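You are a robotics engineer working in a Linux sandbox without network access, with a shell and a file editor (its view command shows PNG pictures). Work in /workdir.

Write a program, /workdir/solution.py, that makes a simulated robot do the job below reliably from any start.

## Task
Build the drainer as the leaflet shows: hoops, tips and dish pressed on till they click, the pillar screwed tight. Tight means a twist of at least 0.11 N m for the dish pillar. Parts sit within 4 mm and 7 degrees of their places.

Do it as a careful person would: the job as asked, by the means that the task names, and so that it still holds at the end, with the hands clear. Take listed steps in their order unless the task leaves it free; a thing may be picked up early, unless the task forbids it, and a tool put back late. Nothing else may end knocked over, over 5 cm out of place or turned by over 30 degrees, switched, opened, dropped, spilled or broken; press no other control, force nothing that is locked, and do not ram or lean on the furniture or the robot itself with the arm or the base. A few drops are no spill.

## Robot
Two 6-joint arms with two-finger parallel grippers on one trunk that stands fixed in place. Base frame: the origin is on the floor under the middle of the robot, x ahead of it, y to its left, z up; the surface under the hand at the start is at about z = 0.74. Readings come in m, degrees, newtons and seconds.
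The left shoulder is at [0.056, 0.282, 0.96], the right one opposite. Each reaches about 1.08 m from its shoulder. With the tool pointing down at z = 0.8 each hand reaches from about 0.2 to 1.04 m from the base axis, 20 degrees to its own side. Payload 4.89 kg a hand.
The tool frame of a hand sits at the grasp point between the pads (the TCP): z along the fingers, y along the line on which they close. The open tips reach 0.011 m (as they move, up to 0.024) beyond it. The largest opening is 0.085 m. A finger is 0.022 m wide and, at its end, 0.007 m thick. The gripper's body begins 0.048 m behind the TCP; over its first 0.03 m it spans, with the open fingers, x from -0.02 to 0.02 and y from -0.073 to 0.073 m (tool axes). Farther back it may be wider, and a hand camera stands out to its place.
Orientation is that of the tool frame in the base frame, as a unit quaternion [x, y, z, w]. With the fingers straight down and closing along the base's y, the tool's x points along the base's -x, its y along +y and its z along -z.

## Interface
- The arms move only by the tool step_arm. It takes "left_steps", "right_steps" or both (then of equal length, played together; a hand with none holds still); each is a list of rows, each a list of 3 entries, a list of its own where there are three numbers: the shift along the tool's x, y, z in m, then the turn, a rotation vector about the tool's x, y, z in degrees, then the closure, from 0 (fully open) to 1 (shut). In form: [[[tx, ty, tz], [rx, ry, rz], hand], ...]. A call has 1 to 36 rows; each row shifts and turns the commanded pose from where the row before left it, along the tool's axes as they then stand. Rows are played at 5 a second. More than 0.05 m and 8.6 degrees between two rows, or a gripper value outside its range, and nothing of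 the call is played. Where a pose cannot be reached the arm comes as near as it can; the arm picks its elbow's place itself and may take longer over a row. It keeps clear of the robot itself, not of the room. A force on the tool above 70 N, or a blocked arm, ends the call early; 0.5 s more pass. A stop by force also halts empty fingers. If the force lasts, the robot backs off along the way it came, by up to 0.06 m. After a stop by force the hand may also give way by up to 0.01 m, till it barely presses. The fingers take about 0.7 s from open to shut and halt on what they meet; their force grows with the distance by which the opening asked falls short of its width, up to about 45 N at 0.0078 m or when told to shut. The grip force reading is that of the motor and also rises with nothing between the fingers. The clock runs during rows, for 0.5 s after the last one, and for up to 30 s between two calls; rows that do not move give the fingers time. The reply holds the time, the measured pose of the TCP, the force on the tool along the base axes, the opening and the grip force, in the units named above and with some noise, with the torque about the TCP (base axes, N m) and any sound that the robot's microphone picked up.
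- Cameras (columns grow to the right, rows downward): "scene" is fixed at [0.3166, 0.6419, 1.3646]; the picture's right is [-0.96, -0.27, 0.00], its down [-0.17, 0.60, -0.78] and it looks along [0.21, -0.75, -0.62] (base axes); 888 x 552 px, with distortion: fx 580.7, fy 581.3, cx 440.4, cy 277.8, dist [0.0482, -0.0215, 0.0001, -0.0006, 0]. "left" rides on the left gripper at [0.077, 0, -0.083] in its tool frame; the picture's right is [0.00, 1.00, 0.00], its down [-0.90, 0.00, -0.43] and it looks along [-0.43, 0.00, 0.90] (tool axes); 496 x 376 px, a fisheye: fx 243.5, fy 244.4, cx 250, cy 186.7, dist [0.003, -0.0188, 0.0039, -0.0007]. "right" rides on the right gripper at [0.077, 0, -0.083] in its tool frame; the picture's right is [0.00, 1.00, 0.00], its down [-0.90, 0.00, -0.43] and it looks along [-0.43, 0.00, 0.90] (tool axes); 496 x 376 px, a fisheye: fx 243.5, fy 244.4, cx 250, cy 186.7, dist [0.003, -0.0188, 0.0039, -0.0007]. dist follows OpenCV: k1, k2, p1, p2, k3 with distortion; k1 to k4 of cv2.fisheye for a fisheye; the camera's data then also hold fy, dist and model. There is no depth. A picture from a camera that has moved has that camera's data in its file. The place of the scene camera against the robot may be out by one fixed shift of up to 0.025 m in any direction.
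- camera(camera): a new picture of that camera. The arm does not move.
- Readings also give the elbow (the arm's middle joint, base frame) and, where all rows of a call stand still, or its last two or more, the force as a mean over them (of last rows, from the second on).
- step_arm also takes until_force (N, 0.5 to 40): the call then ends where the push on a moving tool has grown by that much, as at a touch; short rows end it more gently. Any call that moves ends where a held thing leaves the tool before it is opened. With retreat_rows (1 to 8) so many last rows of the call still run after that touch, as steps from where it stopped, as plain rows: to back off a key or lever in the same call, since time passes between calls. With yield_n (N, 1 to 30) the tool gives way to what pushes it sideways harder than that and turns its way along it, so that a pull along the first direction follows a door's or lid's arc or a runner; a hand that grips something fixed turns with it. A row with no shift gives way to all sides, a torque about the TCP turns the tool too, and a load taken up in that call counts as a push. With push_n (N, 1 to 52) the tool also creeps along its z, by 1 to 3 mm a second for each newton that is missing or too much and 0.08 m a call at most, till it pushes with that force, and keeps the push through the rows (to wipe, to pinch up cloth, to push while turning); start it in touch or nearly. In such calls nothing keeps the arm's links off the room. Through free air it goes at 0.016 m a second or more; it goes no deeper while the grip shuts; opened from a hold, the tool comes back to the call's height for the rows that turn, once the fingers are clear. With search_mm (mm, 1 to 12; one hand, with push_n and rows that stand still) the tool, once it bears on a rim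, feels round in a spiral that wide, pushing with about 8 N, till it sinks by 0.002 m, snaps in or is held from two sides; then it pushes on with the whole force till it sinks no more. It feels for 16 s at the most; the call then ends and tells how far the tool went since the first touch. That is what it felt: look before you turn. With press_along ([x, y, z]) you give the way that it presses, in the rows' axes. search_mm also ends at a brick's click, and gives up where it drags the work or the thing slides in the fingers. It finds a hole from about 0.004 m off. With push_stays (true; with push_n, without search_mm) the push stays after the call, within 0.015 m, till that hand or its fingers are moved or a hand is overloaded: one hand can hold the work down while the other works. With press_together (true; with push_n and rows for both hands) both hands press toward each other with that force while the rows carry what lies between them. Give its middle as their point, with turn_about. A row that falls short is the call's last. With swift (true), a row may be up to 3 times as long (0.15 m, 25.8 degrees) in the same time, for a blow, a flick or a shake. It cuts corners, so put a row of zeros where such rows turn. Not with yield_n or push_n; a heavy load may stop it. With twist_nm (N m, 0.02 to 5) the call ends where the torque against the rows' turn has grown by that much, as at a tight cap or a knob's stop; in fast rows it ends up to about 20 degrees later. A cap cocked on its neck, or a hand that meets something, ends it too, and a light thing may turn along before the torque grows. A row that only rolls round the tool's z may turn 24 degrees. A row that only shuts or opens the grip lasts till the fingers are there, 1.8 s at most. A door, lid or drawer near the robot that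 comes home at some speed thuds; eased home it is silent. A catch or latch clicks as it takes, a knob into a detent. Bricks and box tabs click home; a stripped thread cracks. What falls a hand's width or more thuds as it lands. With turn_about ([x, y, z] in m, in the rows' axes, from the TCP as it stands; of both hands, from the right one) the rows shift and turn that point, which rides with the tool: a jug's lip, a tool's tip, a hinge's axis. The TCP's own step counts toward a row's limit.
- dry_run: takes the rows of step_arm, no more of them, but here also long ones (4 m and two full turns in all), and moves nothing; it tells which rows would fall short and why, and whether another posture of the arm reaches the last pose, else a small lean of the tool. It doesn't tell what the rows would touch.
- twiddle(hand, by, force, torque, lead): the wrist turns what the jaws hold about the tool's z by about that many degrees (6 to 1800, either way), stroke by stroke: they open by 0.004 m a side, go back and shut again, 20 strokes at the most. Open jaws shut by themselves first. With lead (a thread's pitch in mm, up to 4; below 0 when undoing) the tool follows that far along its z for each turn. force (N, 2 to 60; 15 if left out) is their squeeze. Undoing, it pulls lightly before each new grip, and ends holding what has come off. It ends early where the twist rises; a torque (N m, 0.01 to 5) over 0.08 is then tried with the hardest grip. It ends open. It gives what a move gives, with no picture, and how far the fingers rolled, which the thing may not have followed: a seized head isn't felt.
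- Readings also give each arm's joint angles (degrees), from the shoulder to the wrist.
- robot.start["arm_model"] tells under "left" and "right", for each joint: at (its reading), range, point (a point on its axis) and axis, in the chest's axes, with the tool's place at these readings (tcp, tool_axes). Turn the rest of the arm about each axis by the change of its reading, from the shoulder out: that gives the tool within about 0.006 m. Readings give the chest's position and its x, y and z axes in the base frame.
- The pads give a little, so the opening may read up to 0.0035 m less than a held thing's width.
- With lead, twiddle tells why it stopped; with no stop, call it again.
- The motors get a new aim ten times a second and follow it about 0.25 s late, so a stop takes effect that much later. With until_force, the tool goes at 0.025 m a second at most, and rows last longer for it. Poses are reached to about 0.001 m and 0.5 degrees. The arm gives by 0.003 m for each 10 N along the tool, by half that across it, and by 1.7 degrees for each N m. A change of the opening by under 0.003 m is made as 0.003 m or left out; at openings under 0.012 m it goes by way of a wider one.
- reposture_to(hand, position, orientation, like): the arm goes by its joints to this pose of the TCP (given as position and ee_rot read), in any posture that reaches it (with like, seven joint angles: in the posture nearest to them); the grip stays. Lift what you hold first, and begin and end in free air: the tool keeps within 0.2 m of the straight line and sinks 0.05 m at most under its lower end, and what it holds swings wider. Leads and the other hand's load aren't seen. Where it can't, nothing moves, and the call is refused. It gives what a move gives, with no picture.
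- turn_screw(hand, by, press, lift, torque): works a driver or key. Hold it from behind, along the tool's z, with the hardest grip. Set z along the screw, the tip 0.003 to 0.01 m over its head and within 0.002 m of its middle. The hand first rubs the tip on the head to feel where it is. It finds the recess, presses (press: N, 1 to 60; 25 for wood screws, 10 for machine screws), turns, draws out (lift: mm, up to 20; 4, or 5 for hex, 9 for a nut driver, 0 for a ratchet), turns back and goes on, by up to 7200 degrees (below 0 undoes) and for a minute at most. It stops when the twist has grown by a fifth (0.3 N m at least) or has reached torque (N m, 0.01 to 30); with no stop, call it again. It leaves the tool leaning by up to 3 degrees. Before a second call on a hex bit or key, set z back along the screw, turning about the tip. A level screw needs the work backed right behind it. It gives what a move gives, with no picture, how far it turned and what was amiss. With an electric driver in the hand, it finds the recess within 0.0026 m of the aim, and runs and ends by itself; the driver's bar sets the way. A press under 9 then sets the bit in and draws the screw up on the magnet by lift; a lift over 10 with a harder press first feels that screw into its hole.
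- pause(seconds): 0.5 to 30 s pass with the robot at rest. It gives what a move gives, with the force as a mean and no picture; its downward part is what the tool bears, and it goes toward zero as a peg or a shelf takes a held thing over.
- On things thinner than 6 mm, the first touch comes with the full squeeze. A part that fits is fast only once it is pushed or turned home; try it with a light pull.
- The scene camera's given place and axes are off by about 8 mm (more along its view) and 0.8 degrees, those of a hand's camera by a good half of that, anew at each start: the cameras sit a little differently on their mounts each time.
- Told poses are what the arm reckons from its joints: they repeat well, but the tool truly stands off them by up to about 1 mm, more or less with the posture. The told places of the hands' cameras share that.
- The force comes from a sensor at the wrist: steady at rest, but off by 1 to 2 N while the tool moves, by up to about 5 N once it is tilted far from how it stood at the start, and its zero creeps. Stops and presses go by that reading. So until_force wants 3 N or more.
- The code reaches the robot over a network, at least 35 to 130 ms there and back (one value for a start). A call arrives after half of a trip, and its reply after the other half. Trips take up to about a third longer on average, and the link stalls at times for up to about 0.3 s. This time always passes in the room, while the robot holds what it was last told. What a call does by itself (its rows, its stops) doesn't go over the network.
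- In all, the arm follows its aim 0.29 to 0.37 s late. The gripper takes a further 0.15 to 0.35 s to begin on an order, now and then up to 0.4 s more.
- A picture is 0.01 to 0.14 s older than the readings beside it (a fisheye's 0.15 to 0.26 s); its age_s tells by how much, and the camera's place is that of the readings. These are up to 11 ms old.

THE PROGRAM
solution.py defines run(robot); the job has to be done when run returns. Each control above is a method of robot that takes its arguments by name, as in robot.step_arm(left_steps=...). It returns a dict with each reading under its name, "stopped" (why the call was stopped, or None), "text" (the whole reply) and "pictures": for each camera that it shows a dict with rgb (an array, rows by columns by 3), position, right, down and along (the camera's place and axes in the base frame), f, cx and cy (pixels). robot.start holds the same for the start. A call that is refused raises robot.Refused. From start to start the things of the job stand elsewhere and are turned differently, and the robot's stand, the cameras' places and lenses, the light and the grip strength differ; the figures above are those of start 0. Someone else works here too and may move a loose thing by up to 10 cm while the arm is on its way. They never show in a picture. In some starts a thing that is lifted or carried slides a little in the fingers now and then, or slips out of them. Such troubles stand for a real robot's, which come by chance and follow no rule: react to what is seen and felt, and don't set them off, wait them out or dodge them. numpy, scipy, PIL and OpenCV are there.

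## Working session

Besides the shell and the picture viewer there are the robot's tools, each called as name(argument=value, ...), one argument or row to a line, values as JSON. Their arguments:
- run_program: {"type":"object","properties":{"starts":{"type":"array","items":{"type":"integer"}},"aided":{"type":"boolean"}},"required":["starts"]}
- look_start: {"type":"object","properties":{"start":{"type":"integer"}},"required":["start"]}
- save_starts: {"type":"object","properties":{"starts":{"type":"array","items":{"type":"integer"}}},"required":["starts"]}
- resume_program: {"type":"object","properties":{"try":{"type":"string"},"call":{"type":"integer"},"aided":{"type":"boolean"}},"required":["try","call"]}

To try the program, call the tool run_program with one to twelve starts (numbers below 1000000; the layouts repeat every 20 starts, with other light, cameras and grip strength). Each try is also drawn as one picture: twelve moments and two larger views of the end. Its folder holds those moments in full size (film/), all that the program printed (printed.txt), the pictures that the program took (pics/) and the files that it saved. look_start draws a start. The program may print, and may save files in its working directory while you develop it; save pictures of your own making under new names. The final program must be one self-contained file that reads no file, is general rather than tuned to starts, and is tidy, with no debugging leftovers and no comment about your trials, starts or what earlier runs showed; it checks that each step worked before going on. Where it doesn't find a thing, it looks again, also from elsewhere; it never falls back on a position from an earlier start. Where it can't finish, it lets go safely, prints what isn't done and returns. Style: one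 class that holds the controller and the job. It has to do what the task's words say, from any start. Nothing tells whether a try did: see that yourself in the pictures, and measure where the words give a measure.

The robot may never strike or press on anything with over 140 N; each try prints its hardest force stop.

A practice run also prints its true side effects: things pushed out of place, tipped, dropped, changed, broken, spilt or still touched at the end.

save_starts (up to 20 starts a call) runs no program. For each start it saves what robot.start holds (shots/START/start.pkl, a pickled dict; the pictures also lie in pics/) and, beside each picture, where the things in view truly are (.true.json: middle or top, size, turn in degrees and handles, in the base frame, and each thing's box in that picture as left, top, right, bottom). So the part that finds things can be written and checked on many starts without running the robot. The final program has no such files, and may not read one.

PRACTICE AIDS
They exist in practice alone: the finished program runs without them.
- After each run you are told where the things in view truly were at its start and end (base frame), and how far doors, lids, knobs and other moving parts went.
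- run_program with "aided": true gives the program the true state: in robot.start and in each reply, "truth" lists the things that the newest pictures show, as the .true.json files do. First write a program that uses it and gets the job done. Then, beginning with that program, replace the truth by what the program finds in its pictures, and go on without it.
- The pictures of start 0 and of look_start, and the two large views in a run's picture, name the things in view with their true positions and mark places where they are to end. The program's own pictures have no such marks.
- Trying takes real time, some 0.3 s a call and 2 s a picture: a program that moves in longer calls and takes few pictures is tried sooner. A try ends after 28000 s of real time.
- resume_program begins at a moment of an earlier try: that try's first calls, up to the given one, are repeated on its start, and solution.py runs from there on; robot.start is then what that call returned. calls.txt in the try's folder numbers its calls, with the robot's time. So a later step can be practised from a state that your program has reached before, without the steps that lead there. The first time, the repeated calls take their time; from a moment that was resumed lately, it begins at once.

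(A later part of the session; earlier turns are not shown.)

run_program(
  starts=[61,62,63,64,65,66,67,68,72,74,75,78],
)

```text
start 61: the program ran to its end; ended at 611 s after 323 calls; force stops 0; side effects: none; picture: runs/012_start61/film.png
truly, at the start (base frame, m): cup peg middle [0.781, -0.028, 0.787], turned -78.0 degrees; cup peg middle [0.499, -0.127, 0.787], turned 144.0 degrees; cup peg middle [0.625, -0.202, 0.787], turned -177.0 degrees; cup peg middle [0.499, -0.052, 0.787], turned 98.0 degrees; chopstick cup middle [0.652, -0.316, 0.78], turned 32.0 degrees; cup divider middle [0.828, -0.235, 0.787], turned -2.0 degrees; plate hoop middle [0.474, 0.305, 0.776], turned -158.0 degrees; plate hoop middle [0.538, 0.263, 0.776], turned -172.0 degrees; plate hoop middle [0.588, 0.277, 0.776], turned 171.0 degrees; plate hoop middle [0.628, 0.294, 0.776], turned -180.0 degrees; plate hoop middle [0.688, 0.254, 0.776], turned 155.0 degrees; plate hoop middle [0.756, 0.267, 0.776], turned -171.0 degrees; peg tip middle [0.684, 0.352, 0.751], turned -109.0 degrees; peg tip middle [0.498, 0.03, 0.751], turned -88.0 degrees; peg tip middle [0.412, -0.104, 0.751], turned 129.0 degrees; peg tip middle [0.472, 0.217, 0.751], turned 103.0 degrees
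truly, at the end (base frame, m): cup peg middle [0.573, 0.149, 0.795], turned -78.0 degrees; cup peg middle [0.573, 0.037, 0.795], turned 144.0 degrees; cup peg middle [0.573, 0.092, 0.795], turned -178.0 degrees; cup peg middle [0.573, -0.019, 0.795], turned 99.0 degrees; chopstick cup middle [0.689, -0.074, 0.788], turned 0.0 degrees; cup divider middle [0.689, -0.073, 0.799], turned 0.0 degrees; plate hoop middle [0.667, 0.054, 0.785], turned -90.0 degrees; plate hoop middle [0.667, 0.087, 0.785], turned -90.0 degrees; plate hoop middle [0.667, 0.12, 0.785], turned 90.0 degrees; plate hoop middle [0.667, 0.153, 0.785], turned 90.0 degrees; plate hoop middle [0.667, -0.012, 0.785], turned 90.0 degrees; plate hoop middle [0.667, 0.021, 0.785], turned -90.0 degrees; peg tip middle [0.573, 0.149, 0.844], turned -106.0 degrees; peg tip middle [0.573, 0.092, 0.844], turned -89.0 degrees; peg tip middle [0.573, -0.019, 0.844], turned 132.0 degrees; peg tip middle [0.573, 0.037, 0.844], turned 107.0 degrees
END hhhhhhcdpdpppptttt mishaps 0
real 2500 s, cpu 29 s, calls 323, 278 MB

start 62: the program ran to its end; ended at 787 s after 394 calls; force stops 0; side effects: none; picture: runs/012_start62/film.png
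truly, at the start (base frame, m): cup peg middle [0.528, -0.191, 0.787], turned -132.0 degrees; cup peg middle [0.873, -0.276, 0.787], turned -4.0 degrees; cup peg middle [0.534, -0.25, 0.787], turned 123.0 degrees; cup peg middle [0.463, -0.07, 0.787], turned 111.0 degrees; chopstick cup middle [0.683, -0.186, 0.78], turned -57.0 degrees; cup divider middle [0.566, -0.319, 0.787], turned -78.0 degrees; plate hoop middle [0.471, 0.325, 0.776], turned 176.0 degrees; plate hoop middle [0.512, 0.261, 0.776], turned -175.0 degrees; plate hoop middle [0.58, 0.312, 0.776], turned 155.0 degrees; plate hoop middle [0.642, 0.273, 0.776], turned 173.0 degrees; plate hoop middle [0.693, 0.25, 0.776], turned 167.0 degrees; plate hoop middle [0.824, 0.295, 0.776], turned 162.0 degrees; peg tip middle [0.47, -0.127, 0.751], turned 129.0 degrees; peg tip middle [0.486, 0.04, 0.751], turned -1.0 degrees; peg tip middle [0.497, 0.166, 0.751], turned -36.0 degrees; peg tip middle [0.497, 0.111, 0.751], turned 31.0 degrees
truly, at the end (base frame, m): cup peg middle [0.574, 0.036, 0.795], turned -131.0 degrees; cup peg middle [0.574, 0.148, 0.795], turned -4.0 degrees; cup peg middle [0.574, 0.092, 0.795], turned 124.0 degrees; cup peg middle [0.574, -0.02, 0.795], turned 112.0 degrees; chopstick cup middle [0.69, -0.075, 0.788], turned -90.0 degrees; cup divider middle [0.69, -0.074, 0.799], turned -91.0 degrees; plate hoop middle [0.668, 0.152, 0.785], turned 90.0 degrees; plate hoop middle [0.668, 0.119, 0.785], turned -90.0 degrees; plate hoop middle [0.668, 0.02, 0.785], turned 90.0 degrees; plate hoop middle [0.668, 0.053, 0.785], turned 90.0 degrees; plate hoop middle [0.668, -0.013, 0.785], turned 90.0 degrees; plate hoop middle [0.668, 0.086, 0.785], turned 90.0 degrees;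 peg tip middle [0.574, 0.036, 0.844], turned 129.0 degrees; peg tip middle [0.574, -0.02, 0.844], turned -1.0 degrees; peg tip middle [0.574, 0.092, 0.844], turned -36.0 degrees; peg tip middle [0.574, 0.148, 0.844], turned 31.0 degrees
171 the pillar is not where it was
201 the pillar slipped out of the fingers
252 the fingers missed the dish
END hhhhhhcdpdpppptttt mishaps 3
real 2873 s, cpu 35 s, calls 394, 278 MB

start 63: the program ran to its end; ended at 638 s after 328 calls; force stops 0; side effects: none; picture: runs/012_start63/film.png
truly, at the start (base frame, m): cup peg middle [0.778, 0.129, 0.787], turned -159.0 degrees; cup peg middle [0.466, -0.288, 0.787], turned 71.0 degrees; cup peg middle [0.653, -0.259, 0.787], turned -118.0 degrees; cup peg middle [0.786, -0.06, 0.787], turned 25.0 degrees; chopstick cup middle [0.738, -0.227, 0.78], turned 36.0 degrees; cup divider middle [0.584, -0.201, 0.787], turned 62.0 degrees; plate hoop middle [0.486, 0.339, 0.776], turned -170.0 degrees; plate hoop middle [0.501, 0.212, 0.776], turned -178.0 degrees; plate hoop middle [0.583, 0.265, 0.776], turned -165.0 degrees; plate hoop middle [0.641, 0.295, 0.776], turned -175.0 degrees; plate hoop middle [0.681, 0.293, 0.776], turned 176.0 degrees; plate hoop middle [0.794, 0.247, 0.776], turned -177.0 degrees; peg tip middle [0.49, 0.136, 0.751], turned -90.0 degrees; peg tip middle [0.559, 0.356, 0.751], turned -60.0 degrees; peg tip middle [0.475, -0.218, 0.751], turned -100.0 degrees; peg tip middle [0.666, -0.17, 0.751], turned 100.0 degrees
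truly, at the end (base frame, m): cup peg middle [0.574, 0.148, 0.795], turned -159.0 degrees; cup peg middle [0.574, 0.092, 0.795], turned 70.0 degrees; cup peg middle [0.573, -0.02, 0.795], turned -119.0 degrees; cup peg middle [0.573, 0.036, 0.795], turned 24.0 degrees; chopstick cup middle [0.689, -0.076, 0.788], turned 0.0 degrees; cup divider middle [0.688, -0.075, 0.799], turned 91.0 degrees; plate hoop middle [0.667, 0.053, 0.785], turned -90.0 degrees; plate hoop middle [0.667, 0.02, 0.785], turned -90.0 degrees; plate hoop middle [0.667, -0.013, 0.785], turned -90.0 degrees; plate hoop middle [0.668, 0.152, 0.785], turned -90.0 degrees; plate hoop middle [0.668, 0.119, 0.785], turned 90.0 degrees; plate hoop middle [0.668, 0.086, 0.785], turned -90.0 degrees; peg tip middle [0.573, 0.036, 0.844], turned -93.0 degrees; peg tip middle [0.574, 0.092, 0.844], turned -65.0 degrees; peg tip middle [0.573, -0.02, 0.844], turned -102.0 degrees; peg tip middle [0.574, 0.148, 0.844], turned 100.0 degrees
END hhhhhhcdpdpppptttt mishaps 0
real 2379 s, cpu 35 s, calls 328, 278 MB

start 64: the program ran to its end; ended at 655 s after 329 calls; force stops 0; side effects: none; picture: runs/012_start64/film.png
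truly, at the start (base frame, m): cup peg middle [0.744, -0.357, 0.787], turned 77.0 degrees; cup peg middle [0.686, -0.326, 0.787], turned -5.0 degrees; cup peg middle [0.743, -0.257, 0.787], turned 7.0 degrees; cup peg middle [0.538, -0.365, 0.787], turned -52.0 degrees; chopstick cup middle [0.577, -0.281, 0.78], turned -57.0 degrees; cup divider middle [0.473, -0.372, 0.787], turned -116.0 degrees; plate hoop middle [0.463, 0.173, 0.776], turned -172.0 degrees; plate hoop middle [0.509, 0.126, 0.776], turned -179.0 degrees; plate hoop middle [0.592, 0.204, 0.776], turned -171.0 degrees; plate hoop middle [0.643, 0.189, 0.776], turned -176.0 degrees; plate hoop middle [0.688, 0.185, 0.776], turned -180.0 degrees; plate hoop middle [0.766, 0.223, 0.776], turned -158.0 degrees; peg tip middle [0.641, 0.106, 0.751], turned -121.0 degrees; peg tip middle [0.429, -0.132, 0.751], turned 48.0 degrees; peg tip middle [0.441, -0.07, 0.751], turned -81.0 degrees; peg tip middle [0.481, -0.304, 0.751], turned -134.0 degrees
truly, at the end (base frame, m): cup peg middle [0.573, 0.048, 0.795], turned 77.0 degrees; cup peg middle [0.573, -0.064, 0.795], turned -6.0 degrees; cup peg middle [0.573, -0.12, 0.795], turned 8.0 degrees; cup peg middle [0.573, -0.008, 0.795], turned -53.0 degrees; chopstick cup middle [0.689, -0.176, 0.788], turned -90.0 degrees; cup divider middle [0.69, -0.176, 0.799], turned -89.0 degrees; plate hoop middle [0.667, -0.08, 0.785], turned -90.0 degrees; plate hoop middle [0.667, -0.047, 0.785], turned -90.0 degrees; plate hoop middle [0.667, -0.014, 0.785], turned -90.0 degrees; plate hoop middle [0.667, 0.019, 0.785], turned -90.0 degrees; plate hoop middle [0.667, 0.052, 0.785], turned -90.0 degrees; plate hoop middle [0.667, -0.113, 0.785], turned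 90.0 degrees; peg tip middle [0.573, 0.048, 0.844], turned -122.0 degrees; peg tip middle [0.573, -0.064, 0.844], turned 47.0 degrees; peg tip middle [0.573, -0.12, 0.844], turned -80.0 degrees; peg tip middle [0.573, -0.008, 0.844], turned -135.0 degrees
END hhhhhhcdpdpppptttt mishaps 0
real 2477 s, cpu 40 s, calls 329, 278 MB

start 65: the program ran to its end; ended at 688 s after 359 calls; force stops 0; side effects: none; picture: runs/012_start65/film.png
truly, at the start (base frame, m): cup peg middle [0.421, -0.019, 0.787], turned 125.0 degrees; cup peg middle [0.741, -0.203, 0.787], turned -141.0 degrees; cup peg middle [0.744, 0.037, 0.787], turned 126.0 degrees; cup peg middle [0.667, -0.297, 0.787], turned 132.0 degrees; chopstick cup middle [0.556, -0.252, 0.78], turned -172.0 degrees; cup divider middle [0.469, -0.305, 0.787], turned 107.0 degrees; plate hoop middle [0.437, 0.189, 0.776], turned 177.0 degrees; plate hoop middle [0.493, 0.209, 0.776], turned -179.0 degrees; plate hoop middle [0.531, 0.255, 0.776], turned -174.0 degrees; plate hoop middle [0.587, 0.244, 0.776], turned 160.0 degrees; plate hoop middle [0.728, 0.245, 0.776], turned 179.0 degrees; plate hoop middle [0.653, 0.257, 0.776], turned -159.0 degrees; peg tip middle [0.407, 0.07, 0.751], turned -142.0 degrees; peg tip middle [0.454, -0.121, 0.751], turned -59.0 degrees; peg tip middle [0.456, 0.278, 0.751], turned 83.0 degrees; peg tip middle [0.366, -0.218, 0.751], turned -169.0 degrees
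truly, at the end (base frame, m): cup peg middle [0.523, -0.07, 0.795], turned 126.0 degrees; cup peg middle [0.523, -0.014, 0.795], turned -141.0 degrees; cup peg middle [0.523, 0.098, 0.795], turned 126.0 degrees; cup peg middle [0.523, 0.042, 0.795], turned 132.0 degrees; chopstick cup middle [0.639, -0.125, 0.788], turned 180.0 degrees; cup divider middle [0.639, -0.126, 0.799], turned 90.0 degrees; plate hoop middle [0.617, -0.03, 0.785], turned 90.0 degrees; plate hoop middle [0.617, 0.102, 0.785], turned -90.0 degrees; plate hoop middle [0.617, 0.069, 0.785], turned -90.0 degrees; plate hoop middle [0.617, -0.063, 0.785], turned 90.0 degrees; plate hoop middle [0.617, 0.003, 0.785], turned 90.0 degrees; plate hoop middle [0.617, 0.036, 0.785], turned 90.0 degrees; peg tip middle [0.523, -0.07, 0.844], turned -142.0 degrees; peg tip middle [0.523, 0.042, 0.844], turned -59.0 degrees; peg tip middle [0.523, -0.014, 0.844], turned 83.0 degrees; peg tip middle [0.523, 0.098, 0.844], turned -172.0 degrees
END hhhhhhcdpdpppptttt mishaps 0
real 2538 s, cpu 31 s, calls 359, 277 MB

start 66: the program ran to its end; ended at 651 s after 335 calls; force stops 0; side effects: none; picture: runs/012_start66/film.png
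truly, at the start (base frame, m): cup peg middle [0.709, -0.37, 0.787], turned 58.0 degrees; cup peg middle [0.552, -0.351, 0.787], turned -19.0 degrees; cup peg middle [0.801, -0.265, 0.787], turned 161.0 degrees; cup peg middle [0.81, -0.312, 0.787], turned 108.0 degrees; chopstick cup middle [0.578, -0.276, 0.78], turned -98.0 degrees; cup divider middle [0.458, -0.348, 0.787], turned -4.0 degrees; plate hoop middle [0.492, 0.202, 0.776], turned -175.0 degrees; plate hoop middle [0.54, 0.183, 0.776], turned 169.0 degrees; plate hoop middle [0.598, 0.197, 0.776], turned 180.0 degrees; plate hoop middle [0.643, 0.167, 0.776], turned 174.0 degrees; plate hoop middle [0.809, 0.068, 0.776], turned 161.0 degrees; plate hoop middle [0.746, 0.218, 0.776], turned 166.0 degrees; peg tip middle [0.511, 0.285, 0.751], turned 109.0 degrees; peg tip middle [0.436, -0.054, 0.751], turned 134.0 degrees; peg tip middle [0.687, -0.279, 0.751], turned -148.0 degrees; peg tip middle [0.619, -0.359, 0.751], turned 54.0 degrees
truly, at the end (base frame, m): cup peg middle [0.573, 0.049, 0.795], turned 58.0 degrees; cup peg middle [0.573, -0.119, 0.795], turned -19.0 degrees; cup peg middle [0.573, -0.063, 0.795], turned 161.0 degrees; cup peg middle [0.573, -0.007, 0.795], turned 109.0 degrees; chopstick cup middle [0.689, -0.174, 0.788], turned -91.0 degrees; cup divider middle [0.689, -0.175, 0.799], turned -1.0 degrees; plate hoop middle [0.668, 0.053, 0.785], turned -90.0 degrees; plate hoop middle [0.667, 0.02, 0.785], turned 90.0 degrees; plate hoop middle [0.667, -0.013, 0.785], turned 90.0 degrees; plate hoop middle [0.667, -0.046, 0.785], turned 90.0 degrees; plate hoop middle [0.667, -0.079, 0.785], turned 90.0 degrees; plate hoop middle [0.667, -0.112, 0.785], turned 90.0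 degrees; peg tip middle [0.573, 0.049, 0.844], turned 109.0 degrees; peg tip middle [0.573, -0.119, 0.844], turned 135.0 degrees; peg tip middle [0.573, -0.007, 0.844], turned -147.0 degrees; peg tip middle [0.573, -0.063, 0.844], turned 54.0 degrees
END hhhhhhcdpdpppptttt mishaps 0
real 2458 s, cpu 31 s, calls 335, 277 MB

start 67: the program ran to its end; ended at 820 s after 408 calls; force stops 0; side effects: none; picture: runs/012_start67/film.png
truly, at the start (base frame, m): cup peg middle [0.38, -0.215, 0.787], turned -106.0 degrees; cup peg middle [0.566, -0.393, 0.787], turned -117.0 degrees; cup peg middle [0.73, -0.199, 0.787], turned 5.0 degrees; cup peg middle [0.656, -0.443, 0.787], turned -104.0 degrees; chopstick cup middle [0.894, -0.345, 0.78], turned -151.0 degrees; cup divider middle [0.665, -0.357, 0.787], turned 45.0 degrees; plate hoop middle [0.44, 0.026, 0.776], turned 175.0 degrees; plate hoop middle [0.494, 0.132, 0.776], turned 180.0 degrees; plate hoop middle [0.536, 0.1, 0.776], turned -174.0 degrees; plate hoop middle [0.601, 0.12, 0.776], turned 178.0 degrees; plate hoop middle [0.638, 0.135, 0.776], turned -180.0 degrees; plate hoop middle [0.744, 0.148, 0.776], turned 178.0 degrees; peg tip middle [0.742, 0.044, 0.751], turned -133.0 degrees; peg tip middle [0.497, 0.271, 0.751], turned -104.0 degrees; peg tip middle [0.365, 0.111, 0.751], turned 21.0 degrees; peg tip middle [0.462, -0.454, 0.751], turned -129.0 degrees
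truly, at the end (base frame, m): cup peg middle [0.523, -0.169, 0.795], turned -105.0 degrees; cup peg middle [0.524, -0.057, 0.795], turned -118.0 degrees; cup peg middle [0.523, -0.113, 0.795], turned 4.0 degrees; cup peg middle [0.524, -0.001, 0.795], turned -110.0 degrees; chopstick cup middle [0.839, -0.262, 0.77], turned -141.0 degrees; cup divider middle [0.665, -0.357, 0.787], turned 45.0 degrees; plate hoop middle [0.617, -0.163, 0.785], turned 90.0 degrees; plate hoop middle [0.618, -0.064, 0.785], turned 90.0 degrees; plate hoop middle [0.618, -0.097, 0.785], turned -90.0 degrees; plate hoop middle [0.618, -0.031, 0.785], turned 90.0 degrees; plate hoop middle [0.618, 0.002, 0.785], turned 90.0 degrees; plate hoop middle [0.617, -0.13, 0.785], turned 90.0 degrees; peg tip middle [0.523, -0.113, 0.844], turned -144.0 degrees; peg tip middle [0.524, -0.057, 0.844], turned -99.0 degrees; peg tip middle [0.523, -0.169, 0.844], turned 25.0 degrees; peg tip middle [0.524, -0.001, 0.844], turned -143.0 degrees
144 the cup slipped out of the fingers
239 not to be found: cup
END hhhhhhpdpppptttt mishaps 1
real 2830 s, cpu 97 s, calls 408, 278 MB

start 68: the program ran to its end; ended at 676 s after 353 calls; force stops 0; side effects: none; picture: runs/012_start68/film.png
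truly, at the start (base frame, m): cup peg middle [0.734, -0.167, 0.787], turned 58.0 degrees; cup peg middle [0.758, -0.263, 0.787], turned 38.0 degrees; cup peg middle [0.579, -0.182, 0.787], turned 157.0 degrees; cup peg middle [0.744, 0.031, 0.787], turned -139.0 degrees; chopstick cup middle [0.652, -0.241, 0.78], turned -131.0 degrees; cup divider middle [0.411, 0.004, 0.787], turned 155.0 degrees; plate hoop middle [0.442, 0.195, 0.776], turned 179.0 degrees; plate hoop middle [0.481, 0.332, 0.776], turned 168.0 degrees; plate hoop middle [0.54, 0.248, 0.776], turned 172.0 degrees; plate hoop middle [0.596, 0.263, 0.776], turned 174.0 degrees; plate hoop middle [0.641, 0.32, 0.776], turned -178.0 degrees; plate hoop middle [0.739, 0.231, 0.776], turned 158.0 degrees; peg tip middle [0.428, 0.089, 0.751], turned -151.0 degrees; peg tip middle [0.401, 0.4, 0.751], turned 97.0 degrees; peg tip middle [0.398, -0.161, 0.751], turned -163.0 degrees; peg tip middle [0.436, -0.117, 0.751], turned -22.0 degrees
truly, at the end (base frame, m): cup peg middle [0.524, 0.092, 0.795], turned 57.0 degrees; cup peg middle [0.524, 0.148, 0.795], turned 38.0 degrees; cup peg middle [0.523, -0.02, 0.795], turned 156.0 degrees; cup peg middle [0.524, 0.036, 0.795], turned -140.0 degrees; chopstick cup middle [0.639, -0.076, 0.788], turned -91.0 degrees; cup divider middle [0.638, -0.075, 0.799], turned 180.0 degrees; plate hoop middle [0.618, 0.086, 0.785], turned 90.0 degrees; plate hoop middle [0.618, 0.152, 0.785], turned 90.0 degrees; plate hoop middle [0.618, 0.02, 0.785], turned 90.0 degrees; plate hoop middle [0.618, 0.053, 0.785], turned 90.0 degrees; plate hoop middle [0.618, 0.119, 0.785], turned 89.0 degrees; plate hoop middle [0.617, -0.013, 0.785], turned 89.0 degrees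; peg tip middle [0.524, 0.037, 0.845], turned -144.0 degrees; peg tip middle [0.524, 0.148, 0.844], turned 105.0 degrees; peg tip middle [0.524, 0.092, 0.844], turned -179.0 degrees; peg tip middle [0.523, -0.02, 0.844], turned -23.0 degrees
END hhhhhhcdpdpppptttt mishaps 0
real 2462 s, cpu 29 s, calls 353, 279 MB

start 72: the program ran to its end; ended at 676 s after 348 calls; force stops 0; side effects: none; picture: runs/012_start72/film.png
truly, at the start (base frame, m): cup peg middle [0.397, -0.065, 0.787], turned -155.0 degrees; cup peg middle [0.618, -0.114, 0.787], turned -114.0 degrees; cup peg middle [0.451, 0.033, 0.787], turned 145.0 degrees; cup peg middle [0.758, -0.209, 0.787], turned -53.0 degrees; chopstick cup middle [0.666, -0.196, 0.78], turned -73.0 degrees; cup divider middle [0.546, -0.174, 0.787], turned 81.0 degrees; plate hoop middle [0.44, 0.322, 0.776], turned -180.0 degrees; plate hoop middle [0.488, 0.305, 0.776], turned 172.0 degrees; plate hoop middle [0.546, 0.372, 0.776], turned -173.0 degrees; plate hoop middle [0.583, 0.316, 0.776], turned -179.0 degrees; plate hoop middle [0.637, 0.321, 0.776], turned 167.0 degrees; plate hoop middle [0.712, 0.328, 0.776], turned -176.0 degrees; peg tip middle [0.373, 0.393, 0.751], turned -125.0 degrees; peg tip middle [0.38, 0.097, 0.751], turned -133.0 degrees; peg tip middle [0.402, 0.261, 0.751], turned -38.0 degrees; peg tip middle [0.713, 0.04, 0.751], turned 10.0 degrees
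truly, at the end (base frame, m): cup peg middle [0.524, 0.086, 0.795], turned -155.0 degrees; cup peg middle [0.523, 0.142, 0.795], turned -114.0 degrees; cup peg middle [0.524, 0.03, 0.795], turned 146.0 degrees; cup peg middle [0.523, 0.198, 0.795], turned -57.0 degrees; chopstick cup middle [0.64, -0.025, 0.788], turned -90.0 degrees; cup divider middle [0.64, -0.025, 0.799], turned 91.0 degrees; plate hoop middle [0.617, 0.202, 0.785], turned -90.0 degrees; plate hoop middle [0.618, 0.103, 0.785], turned 90.0 degrees; plate hoop middle [0.618, 0.136, 0.785], turned -90.0 degrees; plate hoop middle [0.617, 0.169, 0.785], turned -90.0 degrees; plate hoop middle [0.618, 0.037, 0.785], turned 90.0 degrees; plate hoop middle [0.618, 0.07, 0.785], turned -89.0 degrees; peg tip middle [0.523, 0.198, 0.844], turned -124.0 degrees; peg tip middle [0.524, 0.03, 0.844], turned -133.0 degrees; peg tip middle [0.524, 0.086, 0.844], turned -38.0 degrees; peg tip middle [0.523, 0.142, 0.844], turned 8.0 degrees
END hhhhhhcdpdpppptttt mishaps 0
real 2491 s, cpu 34 s, calls 348, 278 MB

start 74: the program ran to its end; ended at 645 s after 335 calls; force stops 0; side effects: none; picture: runs/012_start74/film.png
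truly, at the start (base frame, m): cup peg middle [0.647, -0.216, 0.787], turned -28.0 degrees; cup peg middle [0.549, -0.019, 0.787], turned 152.0 degrees; cup peg middle [0.875, -0.217, 0.787], turned 93.0 degrees; cup peg middle [0.526, -0.356, 0.787], turned 102.0 degrees; chopstick cup middle [0.514, -0.289, 0.78], turned -93.0 degrees; cup divider middle [0.613, -0.364, 0.787], turned 107.0 degrees; plate hoop middle [0.525, 0.232, 0.776], turned 166.0 degrees; plate hoop middle [0.586, 0.252, 0.776], turned 167.0 degrees; plate hoop middle [0.647, 0.267, 0.776], turned -173.0 degrees; plate hoop middle [0.705, 0.221, 0.776], turned 178.0 degrees; plate hoop middle [0.754, 0.222, 0.776], turned 179.0 degrees; plate hoop middle [0.798, 0.229, 0.776], turned 178.0 degrees; peg tip middle [0.51, 0.331, 0.751], turned 3.0 degrees; peg tip middle [0.533, 0.151, 0.751], turned -35.0 degrees; peg tip middle [0.557, 0.073, 0.751], turned 82.0 degrees; peg tip middle [0.508, 0.094, 0.751], turned 49.0 degrees
truly, at the end (base frame, m): cup peg middle [0.624, -0.014, 0.795], turned -28.0 degrees; cup peg middle [0.624, -0.07, 0.795], turned 151.0 degrees; cup peg middle [0.624, 0.098, 0.795], turned 123.0 degrees; cup peg middle [0.624, 0.042, 0.795], turned 102.0 degrees; chopstick cup middle [0.739, -0.125, 0.788], turned -90.0 degrees; cup divider middle [0.739, -0.125, 0.799], turned 90.0 degrees; plate hoop middle [0.718, -0.03, 0.785], turned 90.0 degrees; plate hoop middle [0.718, -0.063, 0.785], turned 90.0 degrees; plate hoop middle [0.718, 0.003, 0.785], turned 90.0 degrees; plate hoop middle [0.718, 0.036, 0.785], turned 90.0 degrees; plate hoop middle [0.718, 0.069, 0.785], turned 90.0 degrees; plate hoop middle [0.718, 0.102, 0.785], turned 90.0 degrees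; peg tip middle [0.624, 0.042, 0.844], turned 0.0 degrees; peg tip middle [0.624, -0.014, 0.844], turned -36.0 degrees; peg tip middle [0.624, 0.098, 0.844], turned 86.0 degrees; peg tip middle [0.624, -0.07, 0.844], turned 45.0 degrees
END hhhhhhcdpdpppptttt mishaps 0
real 2424 s, cpu 29 s, calls 335, 279 MB

start 75: the program ran to its end; ended at 1130 s after 537 calls; force stops 0; side effects: none; picture: runs/012_start75/film.png
truly, at the start (base frame, m): cup peg middle [0.779, -0.308, 0.787], turned -88.0 degrees; cup peg middle [0.796, -0.438, 0.787], turned 143.0 degrees; cup peg middle [0.653, -0.323, 0.787], turned 170.0 degrees; cup peg middle [0.932, -0.398, 0.787], turned 106.0 degrees; chopstick cup middle [0.616, -0.401, 0.78], turned -164.0 degrees; cup divider middle [0.499, -0.225, 0.787], turned 56.0 degrees; plate hoop middle [0.538, 0.157, 0.776], turned 176.0 degrees; plate hoop middle [0.587, 0.149, 0.776], turned 177.0 degrees; plate hoop middle [0.641, 0.172, 0.776], turned -168.0 degrees; plate hoop middle [0.698, 0.173, 0.776], turned -174.0 degrees; plate hoop middle [0.866, 0.008, 0.776], turned 166.0 degrees; plate hoop middle [0.812, 0.082, 0.776], turned -179.0 degrees; peg tip middle [0.474, 0.116, 0.751], turned -5.0 degrees; peg tip middle [0.513, 0.059, 0.751], turned -38.0 degrees; peg tip middle [0.72, -0.358, 0.751], turned -109.0 degrees; peg tip middle [0.527, -0.135, 0.751], turned 152.0 degrees
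truly, at the end (base frame, m): cup peg middle [0.623, -0.114, 0.795], turned -88.0 degrees; cup peg middle [0.624, -0.057, 0.795], turned 143.0 degrees; cup peg middle [0.623, -0.169, 0.795], turned 170.0 degrees; cup peg middle [0.624, -0.002, 0.795], turned 151.0 degrees; chopstick cup middle [0.739, -0.225, 0.788], turned 180.0 degrees; cup divider middle [0.738, -0.225, 0.799], turned 91.0 degrees; plate hoop middle [0.717, -0.13, 0.785], turned 90.0 degrees; plate hoop middle [0.717, -0.163, 0.785], turned 90.0 degrees; plate hoop middle [0.717, -0.097, 0.785], turned -90.0 degrees; plate hoop middle [0.717, -0.064, 0.785], turned 90.0 degrees; plate hoop middle [0.718, 0.002, 0.785], turned 90.0 degrees; plate hoop middle [0.718, -0.031, 0.785], turned -90.0 degrees; peg tip middle [0.624, -0.057, 0.844], turned -4.0 degrees; peg tip middle [0.623, -0.114, 0.844], turned -38.0 degrees; peg tip middle [0.624, -0.002, 0.844], turned -109.0 degrees; peg tip middle [0.623, -0.169, 0.844], turned 151.0 degrees
70 the peg is not where it was
370 the peg is not where it was
END hhhhhhcdpdpppptttt mishaps 2
real 3798 s, cpu 170 s, calls 537, 279 MB

start 78: the program ran to its end; ended at 683 s after 349 calls; force stops 0; side effects: none; picture: runs/012_start78/film.png
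truly, at the start (base frame, m): cup peg middle [0.738, -0.113, 0.787], turned -105.0 degrees; cup peg middle [0.65, -0.194, 0.787], turned 105.0 degrees; cup peg middle [0.389, -0.281, 0.787], turned 98.0 degrees; cup peg middle [0.788, -0.291, 0.787], turned 48.0 degrees; chopstick cup middle [0.547, -0.221, 0.78], turned -134.0 degrees; cup divider middle [0.71, -0.214, 0.787], turned -79.0 degrees; plate hoop middle [0.391, 0.283, 0.776], turned -167.0 degrees; plate hoop middle [0.481, 0.319, 0.776], turned -162.0 degrees; plate hoop middle [0.543, 0.284, 0.776], turned 174.0 degrees; plate hoop middle [0.583, 0.302, 0.776], turned 177.0 degrees; plate hoop middle [0.65, 0.273, 0.776], turned 179.0 degrees; plate hoop middle [0.719, 0.32, 0.776], turned 161.0 degrees; peg tip middle [0.492, 0.231, 0.751], turned 79.0 degrees; peg tip middle [0.383, 0.186, 0.751], turned 93.0 degrees; peg tip middle [0.441, 0.167, 0.751], turned -96.0 degrees; peg tip middle [0.372, -0.005, 0.751], turned -63.0 degrees
truly, at the end (base frame, m): cup peg middle [0.525, 0.036, 0.795], turned -105.0 degrees; cup peg middle [0.524, -0.02, 0.795], turned 105.0 degrees; cup peg middle [0.526, 0.148, 0.795], turned 99.0 degrees; cup peg middle [0.525, 0.092, 0.795], turned 47.0 degrees; chopstick cup middle [0.641, -0.076, 0.788], turned -90.0 degrees; cup divider middle [0.64, -0.076, 0.799], turned -91.0 degrees; plate hoop middle [0.619, 0.085, 0.785], turned -91.0 degrees; plate hoop middle [0.619, 0.019, 0.785], turned -90.0 degrees; plate hoop middle [0.619, 0.118, 0.785], turned 90.0 degrees; plate hoop middle [0.62, 0.151, 0.785], turned 90.0 degrees; plate hoop middle [0.619, 0.052, 0.785], turned 89.0 degrees; plate hoop middle [0.619, -0.014, 0.785], turned 89.0 degrees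; peg tip middle [0.525, 0.092, 0.844], turned 81.0 degrees; peg tip middle [0.526, 0.148, 0.844], turned 102.0 degrees; peg tip middle [0.525, 0.036, 0.844], turned -93.0 degrees; peg tip middle [0.524, -0.02, 0.844], turned -66.0 degrees
END hhhhhhcdpdpppptttt mishaps 0
real 2589 s, cpu 39 s, calls 349, 278 MB
```

```bash
cd /workdir; cp -r dev /tmp/dev_012; awk '/checkpoint 13[0-9]/{f=1} f' runs/012_start67/log.txt | head -90 | cut -c1-170; echo ------; awk '/pick pillar/{f=1} f' runs/012_start62/log.txt | head -90 | cut -c1-200
```

```text
== checkpoint 135
pick cup right [ 0.894 -0.344  0.74 ] yaw 29 to 90 lean 0 0 w 55 69 2.5 cost 1.3 t 230.8
   confirm cup 0.78 649 [-1.1 -1.   0. ]
   held 0.68 634 [-1.1 -0.2  0.5  0.1 -0.6  0.1] 0.0559 [ 0.5 -0.3  0.7]
      #144 step_arm {} 249.1 ['stopped in row 7 (right hand): the held thing left the tool; the commanded pose is now the']
Mishap: the cup slipped out of the fingers
== checkpoint 144
search [ 0.867 -0.332] {'cup': 1}
   confirm peg 0.95 415 [-1.  -0.1  0. ]
      tumbled cup 0.29 [ 1.0434 -0.4623  0.8237] [ 0.21 -0.13 -0.97] -1.9
      tumbled cup 0.24 [ 1.0331 -0.4791  0.826 ] [ 0.32 -0.02 -0.95] 1.8
      tumbled cup 0.23 [ 1.0325 -0.4753  0.8263] [ 0.42 -0.03 -0.91] -0.8
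      tumbled cup 0.21 [ 1.0417 -0.4703  0.8259] [ 0.32 -0.11 -0.94] -1.1
      tumbled cup 0.2 [ 1.0192 -0.4808  0.8323] [ 0.28 -0.03 -0.96] 6.0
      tumbled cup 0.29 [ 1.0434 -0.4623  0.8237] [ 0.21 -0.13 -0.97] -1.9
      tumbled cup 0.24 [ 1.0331 -0.4791  0.826 ] [ 0.32 -0.02 -0.95] 1.8
      tumbled cup 0.23 [ 1.0325 -0.4753  0.8263] [ 0.42 -0.03 -0.91] -0.8
      tumbled cup 0.21 [ 1.0417 -0.4703  0.8259] [ 0.32 -0.11 -0.94] -1.1
      tumbled cup 0.2 [ 1.0192 -0.4808  0.8323] [ 0.28 -0.03 -0.96] 6.0
search [ 0.69 -0.42] {'cup': 1}
   confirm divider 0.98 902 [-0.7  0.4  0. ]
   confirm peg 0.97 507 [-0.3 -0.1  0. ]
   confirm peg 0.88 522 [-0.2  0.1  0. ]
      tumbled cup 0.32 [ 0.8197 -0.2383  0.8249] [-0.09 -0.44 -0.89] -0.8
      tumbled cup 0.31 [ 0.8014 -0.2996  0.8214] [ 0.06  0.4  -0.91] -3.0
      tumbled cup 0.22 [ 0.7296 -0.2885  0.8044] [ 0.8   0.33 -0.5 ] -3.3
      tumbled cup 0.19 [ 0.7393 -0.3101  0.7892] [ 0.77  0.57 -0.28] -3.0
      tumbled cup 0.2 [ 0.7177 -0.291   0.7755] [ 0.95  0.3  -0.05] 3.4
      tumbled cup 0.32 [ 0.8197 -0.2383  0.8249] [-0.09 -0.44 -0.89] -0.8
      tumbled cup 0.31 [ 0.8014 -0.2996  0.8214] [ 0.06  0.4  -0.91] -3.0
      tumbled cup 0.22 [ 0.7296 -0.2885  0.8044] [ 0.8   0.33 -0.5 ] -3.3
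      tumbled cup 0.19 [ 0.7393 -0.3101  0.7892] [ 0.77  0.57 -0.28] -3.0
      tumbled cup 0.2 [ 0.7177 -0.291   0.7755] [ 0.95  0.3  -0.05] 3.4
search [ 0.69 -0.22] {'cup': 1}
   tray 0.82 8245 [-0.36  0.34  0.2   0.1  -0.17  0.24]
   confirm divider 0.98 859 [ 0.5 -0.2  0. ]
   confirm peg 0.88 534 [0.5 0.3 0. ]
      tumbled cup 0.26 [ 0.6072 -0.4192  0.8911] [-0.06  0.04 -1.  ] 6.2
      tumbled cup 0.22 [ 0.5735 -0.4292  0.896 ] [-0.02  0.   -1.  ] 0.5
      tumbled cup 0.18 [ 0.5724 -0.4362  0.8927] [ 0.02  0.03 -1.  ] 4.9
      tumbled cup 0.17 [ 0.5832 -0.4384  0.896 ] [-0.03  0.   -1.  ] 4.8
      tumbled cup 0.1 [ 0.5935 -0.4422  0.7323] [ 0.04 -0.03  1.  ] -9.1
      tumbled cup 0.26 [ 0.6072 -0.4192  0.8911] [-0.06  0.04 -1.  ] 6.2
      tumbled cup 0.22 [ 0.5735 -0.4292  0.896 ] [-0.02  0.   -1.  ] 0.5
      tumbled cup 0.18 [ 0.5724 -0.4362  0.8927] [ 0.02  0.03 -1.  ] 4.9
      tumbled cup 0.17 [ 0.5832 -0.4384  0.896 ] [-0.03  0.   -1.  ] 4.8
      tumbled cup 0.1 [ 0.5935 -0.4422  0.7323] [ 0.04 -0.03  1.  ] -9.1
search [ 0.69 -0.02] {'cup': 1}
   tray 0.79 8393 [ 0.65 -0.32 -0.1   0.16 -0.07 -0.07]
   confirm tip 0.94 233 [-0.7  0.2  0. ]
   confirm peg 0.83 426 [0.3 0.1 0. ]
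      tumbled cup 0.35 [ 0.8722 -0.1189  0.7756] [-0.85  0.22  0.48] 9.0
      tumbled cup 0.3 [0.8975 0.0757 0.7716] [-0.85  0.04  0.53] 2.7
      tumbled cup 0.33 [ 0.8583 -0.108   0.7534] [-0.74 -0.    0.67] -10.2
      tumbled cup 0.35 [ 0.8722 -0.1189  0.7756] [-0.85  0.22  0.48] 9.0
      tumbled cup 0.3 [0.8975 0.0757 0.7716] [-0.85  0.04  0.53] 2.7
      tumbled cup 0.33 [ 0.8583 -0.108   0.7534] [-0.74 -0.    0.67] -10.2
search [ 0.42 -0.42] {'cup': 1}
   confirm dish 0.98 615 [-0.3  0.2  0. ]
   confirm tip 0.94 234 [-0.   0.4  0. ]
   confirm peg 0.81 531 [-0.3  0.7  0. ]
      tumbled cup 0.32 [ 0.3198 -0.4371  0.8205] [-0.13 -0.06 -0.99] -3.0
      tumbled cup 0.28 [ 0.3132 -0.4698  0.8199] [-0.05  0.15 -0.99] -3.7
      tumbled cup 0.24 [ 0.3216 -0.4437  0.8301] [-0.14 -0.02 -0.99] 7.3
      tumbled cup 0.22 [ 0.3551 -0.4438  0.8268] [-0.51 -0.01 -0.86] 3.2
      tumbled cup 0.2 [ 0.3489 -0.4091  0.8252] [-0.47 -0.4  -0.79] 0.4
      tumbled cup 0.32 [ 0.3198 -0.4371  0.8205] [-0.13 -0.06 -0.99] -3.0
      tumbled cup 0.28 [ 0.3132 -0.4698  0.8199] [-0.05  0.15 -0.99] -3.7
      tumbled cup 0.24 [ 0.3216 -0.4437  0.8301] [-0.14 -0.02 -0.99] 7.3
      tumbled cup 0.22 [ 0.3551 -0.4438  0.8268] [-0.51 -0.01 -0.86] 3.2
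      tumbled cup 0.2 [ 0.3489 -0.4091  0.8252] [-0.47 -0.4  -0.79] 0.4
  part pillar [ 0.385 -0.451  0.754] 0.97 tilt 91
search [ 0.42 -0.22] {'cup': 1}
   tray 0.8 6166 [-0.63  0.99  0.52  0.14 -0.17  0.09]
   confirm dish 0.98 620 [0.5 0.  0. ]
   confirm peg 0.94 532 [-0.   0.2  0. ]
      tumbled cup 0.3 [ 0.3244 -0.343   0.8323] [-0.12  0.09 -0.99] 8.5
      tumbled cup 0.29 [ 0.3467 -0.3374  0.8116] [-0.4  -0.65 -0.64] -5.0
      tumbled cup 0.26 [ 0.3239 -0.3965  0.8192] [-0.19 -0.13 -0.97] -6.1
      tumbled cup 0.24 [ 0.3331 -0.3997  0.8307] [-0.18 -0.48 -0.86] 4.2
      tumbled cup 0.2 [ 0.2972 -0.3195  0.7816] [ 0.28 -0.94 -0.2 ] -5.7
      tumbled cup 0.3 [ 0.3244 -0.343   0.8323] [-0.12  0.09 -0.99] 8.5
      tumbled cup 0.29 [ 0.3467 -0.3374  0.8116] [-0.4  -0.65 -0.64] -5.0
      tumbled cup 0.26 [ 0.3239 -0.3965  0.8192] [-0.19 -0.13 -0.97] -6.1
      tumbled cup 0.24 [ 0.3331 -0.3997  0.8307] [-0.18 -0.48 -0.86] 4.2
      tumbled cup 0.2 [ 0.2972 -0.3195  0.7816] [ 0.28 -0.94 -0.2 ] -5.7
search [0.69 0.18] {'cup': 1}
   confirm tip 0.94 231 [ 0.3 -0.4  0. ]
search [ 0.42 -0.02] {'cup': 1}
   tray 0.81 6169 [ 0.54 -0.71  0.11  0.1  -0.15 -0.14]
------
pick pillar right [ 0.736 -0.314  0.754] yaw -56 to -60 lean 46 45 w 29 41 10.0 cost 1.3 t 294.5
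   confirm pillar 0.54 154 [-0.7 -0.2 -0.1]
Mishap: the pillar is not where it was
== checkpoint 171
search [ 0.689 -0.244] {}
   confirm peg 0.97 574 [-0.2 -0.4  0. ]
   confirm peg 0.96 565 [ 0.1 -0.4  0. ]
   confirm peg 0.86 447 [-0.4 -0.3  0. ]
  part pillar [ 0.735 -0.314  0.754] 0.95 tilt 92
== checkpoint 182
pick pillar right [ 0.735 -0.314  0.754] yaw -57 to -60 lean 47 45 w 29 41 6.0 cost 2.7 t 320.8
   confirm pillar 0.5 151 [ 0.9 -1.8 -0. ]
   held 0.31 131 [-1.2  0.1 -0.   0.   0.   0. ] 0.0279 [-0.1  0.1  0.2]
   put [ 0.2 -0.3 -0. ]
== checkpoint 193
pick pillar right [ 0.727 -0.283  0.74 ] yaw 0 to 0 lean 0 0 w 19 31 2.5 cost 0.3 t 349.1
   confirm pillar 0.88 161 [-0.6  0.4  0. ]
   held 0.72 143 [-1.1  0.3  0.3  0.1 -0.1  0. ] 0.018 [ 0.6 -0.7  0.3]
      #201 step_arm {} 363.8 ['stopped in row 11 (right hand): the held thing left the tool; the commanded pose is now th']
Mishap: the pillar slipped out of the fingers
== checkpoint 201
search [ 0.607 -0.122] {'pillar': 1}
   tray 0.84 5924 [-0.09 -0.01 -0.06  0.12 -0.08 -0.05]
   confirm tip 0.94 241 [-0.  -0.8  0. ]
   confirm peg 0.95 454 [ 0.5 -0.   0. ]
   confirm peg 0.95 566 [ 0.3 -0.   0. ]
   confirm peg 0.92 554 [0.3 0.2 0. ]
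  part pillar [ 0.647 -0.206  0.754] 0.97 tilt 91
== checkpoint 213
pick pillar right [ 0.647 -0.206  0.754] yaw 83 to 60 lean 46 45 w 29 41 10.0 cost 1.5 t 383.1
   confirm pillar 0.86 154 [-0.1  0.7 -0.4]
   held 0.59 121 [ 0.3  0.2  0.2 -0.   0.  -0.1] 0.0279 [ 0.2  0.3 -0.2]
   put [ 0.3  0.2 -0.3]
== checkpoint 225
pick pillar right [ 0.647 -0.283  0.74 ] yaw 0 to 0 lean 0 0 w 19 31 2.5 cost 0.2 t 410.7
   confirm pillar 0.92 163 [0.2 0.4 0. ]
   held 0.6 143 [-0.8  0.   0.4 -0.1 -0.1 -0.1] 0.018 [ 0.3 -0.3  0. ]
   tray 0.87 984 [-0.27  0.37 -0.23  0.07 -0.03  0.03]
   height [-0.1 -0.1  6. ] [0.3, 0.2, 0.4] False
      #237 twiddle {'hand': 'right', 'by': 1200, 'force': 25, 'torque': 0.16, 'lead': 1.6} 495.2 ['fingers rolled: 1030.0', 'strokes: 7']
      #238 twiddle {'hand': 'right', 'by': 1200, 'force': 25, 'torque': 0.16, 'lead': 1.6} 519.2 ['fingers rolled: 37.0', 'strokes: 2', 'stopped: the twist at the wrist rose to the torque asked for']
   touched pillar 65.0
== checkpoint 244
pick dish left [ 0.43 -0.27  0.74] yaw 0 to 5 lean 0 0 w 57 71 2.5 cost 0.6 t 528.3
   confirm dish 0.94 231 [-0.9  0.3  0. ]
   opening 0.0471
Mishap: the fingers missed the dish
== checkpoint 252
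search [ 0.43  -0.269] {}
   confirm dish 0.0 654 [0. 0. 0.]
   confirm tip 0.93 214 [-0.5  0.4  0. ]
   confirm peg 0.92 525 [-0.2  0.7  0. ]
   confirm peg 0.93 512 [-0.2  0.5  0. ]
  part dish [ 0.472 -0.205  0.74 ] 0.98 tilt 0
== checkpoint 264
pick dish right [ 0.472 -0.205  0.74 ] yaw 0 to 5 lean 0 0 w 57 71 2.5 cost 0.3 t 571.3
   confirm dish 0.94 222 [-0.3  0.1  0. ]
   held 0.94 251 [ 0.2  0.7  0.8 -0.   0.   0. ] 0.0567 [ 0.5  0.2 -0. ]
   tray 0.94 848 [-0.11 -0.38 -0.3   0.06 -0.04 -0.07]
   height [-0.1  0.1  1.6] [-0.2, -0.1, 1.4] False
      #275 step_arm {'until_force': 24} 593.2 ['heard: snap']
   pushed True [-0.1, -0.2, -0.6]
   tray 0.85 1075 [ 0.25  0.34 -0.38  0.06 -0.09  0.03]
   seated 0.95 304 [-0.05 -0.07  0.21 -0.06  0.04 -0.  ]
== checkpoint 278
pick peg right [ 0.463 -0.071  0.74 ] yaw -75 to -75 lean 0 0 w 14 28 2.5 cost 0.3 t 596.0
   confirm peg 0.85 195 [-0.3  1.6  0. ]
   held 0.7 159 [-0.3  0.4  0.2 -0.  -0.2 -0. ] 0.0139 [ 0.6 -0.2  0.2]
   tray 0.73 1580 [ 0.55 -0.09 -0.09 -0.06  0.06 -0.03]
   height [-0.3  0.4 -0.2] [-0.6, -0.1, 0.3] False
   tray 0.69 1470 [-0.22 -0.06 -0.37  0.02  0.06  0.02]
   seated 0.64 192 [ 0.03 -0.12 -1.5  -0.24 -0.01  0.01]
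== checkpoint 292
pick peg right [ 0.528 -0.19   0.74 ] yaw -60 to -60 lean 0 0 w 14 28 2.5 cost 0.4 t 619.2
   confirm peg 0.91 186 [-0.6  0.9  0. ]
   held 0.83 155 [-0.4  0.7  0.3 -0.1 -0.2 -0. ] 0.0139 [ 0.9 -0.2  0.1]
   tray 0.7 1627 [ 0.34 -0.14 -0.27 -0.1  -0.04 -0.04]
   height [-0.1  0.8 -0.4] [-0.2, -0.6, 0.7] False
   tray 0.72 1581 [-0.55 -0.02 -0.45 -0.06  0.01 -0.02]
   seated 0.64 184 [ 0.27 -0.05 -1.34 -0.33  0.   -0.  ]
== checkpoint 306
pick peg right [ 0.535 -0.25   0.74 ] yaw 60 to 60 lean 0 0 w 14 28 2.5 cost 0.5 t 641.4
   confirm peg 0.92 199 [-1.3 -0.8  0. ]
   held 0.87 158 [-0.3 -0.1  0.2 -0.1 -0.2 -0. ] 0.0136 [0.1 0.6 0.3]
   tray 0.68 1455 [ 0.2   0.29 -0.3   0.02 -0.07  0.1 ]
   height [-0.3 -0.2 -0.3] [-0.1, -0.3, 0.8] False
   tray 0.69 1512 [-0.01 -0.14 -0.29  0.02 -0.07 -0.07]
   seated 0.78 186 [-0.14  0.09 -1.32  0.2   0.01  0.01]
== checkpoint 319
pick peg right [ 0.875 -0.276  0.74 ] yaw -60 to -60 lean 0 0 w 14 28 2.5 cost 1.0 t 665.4
```

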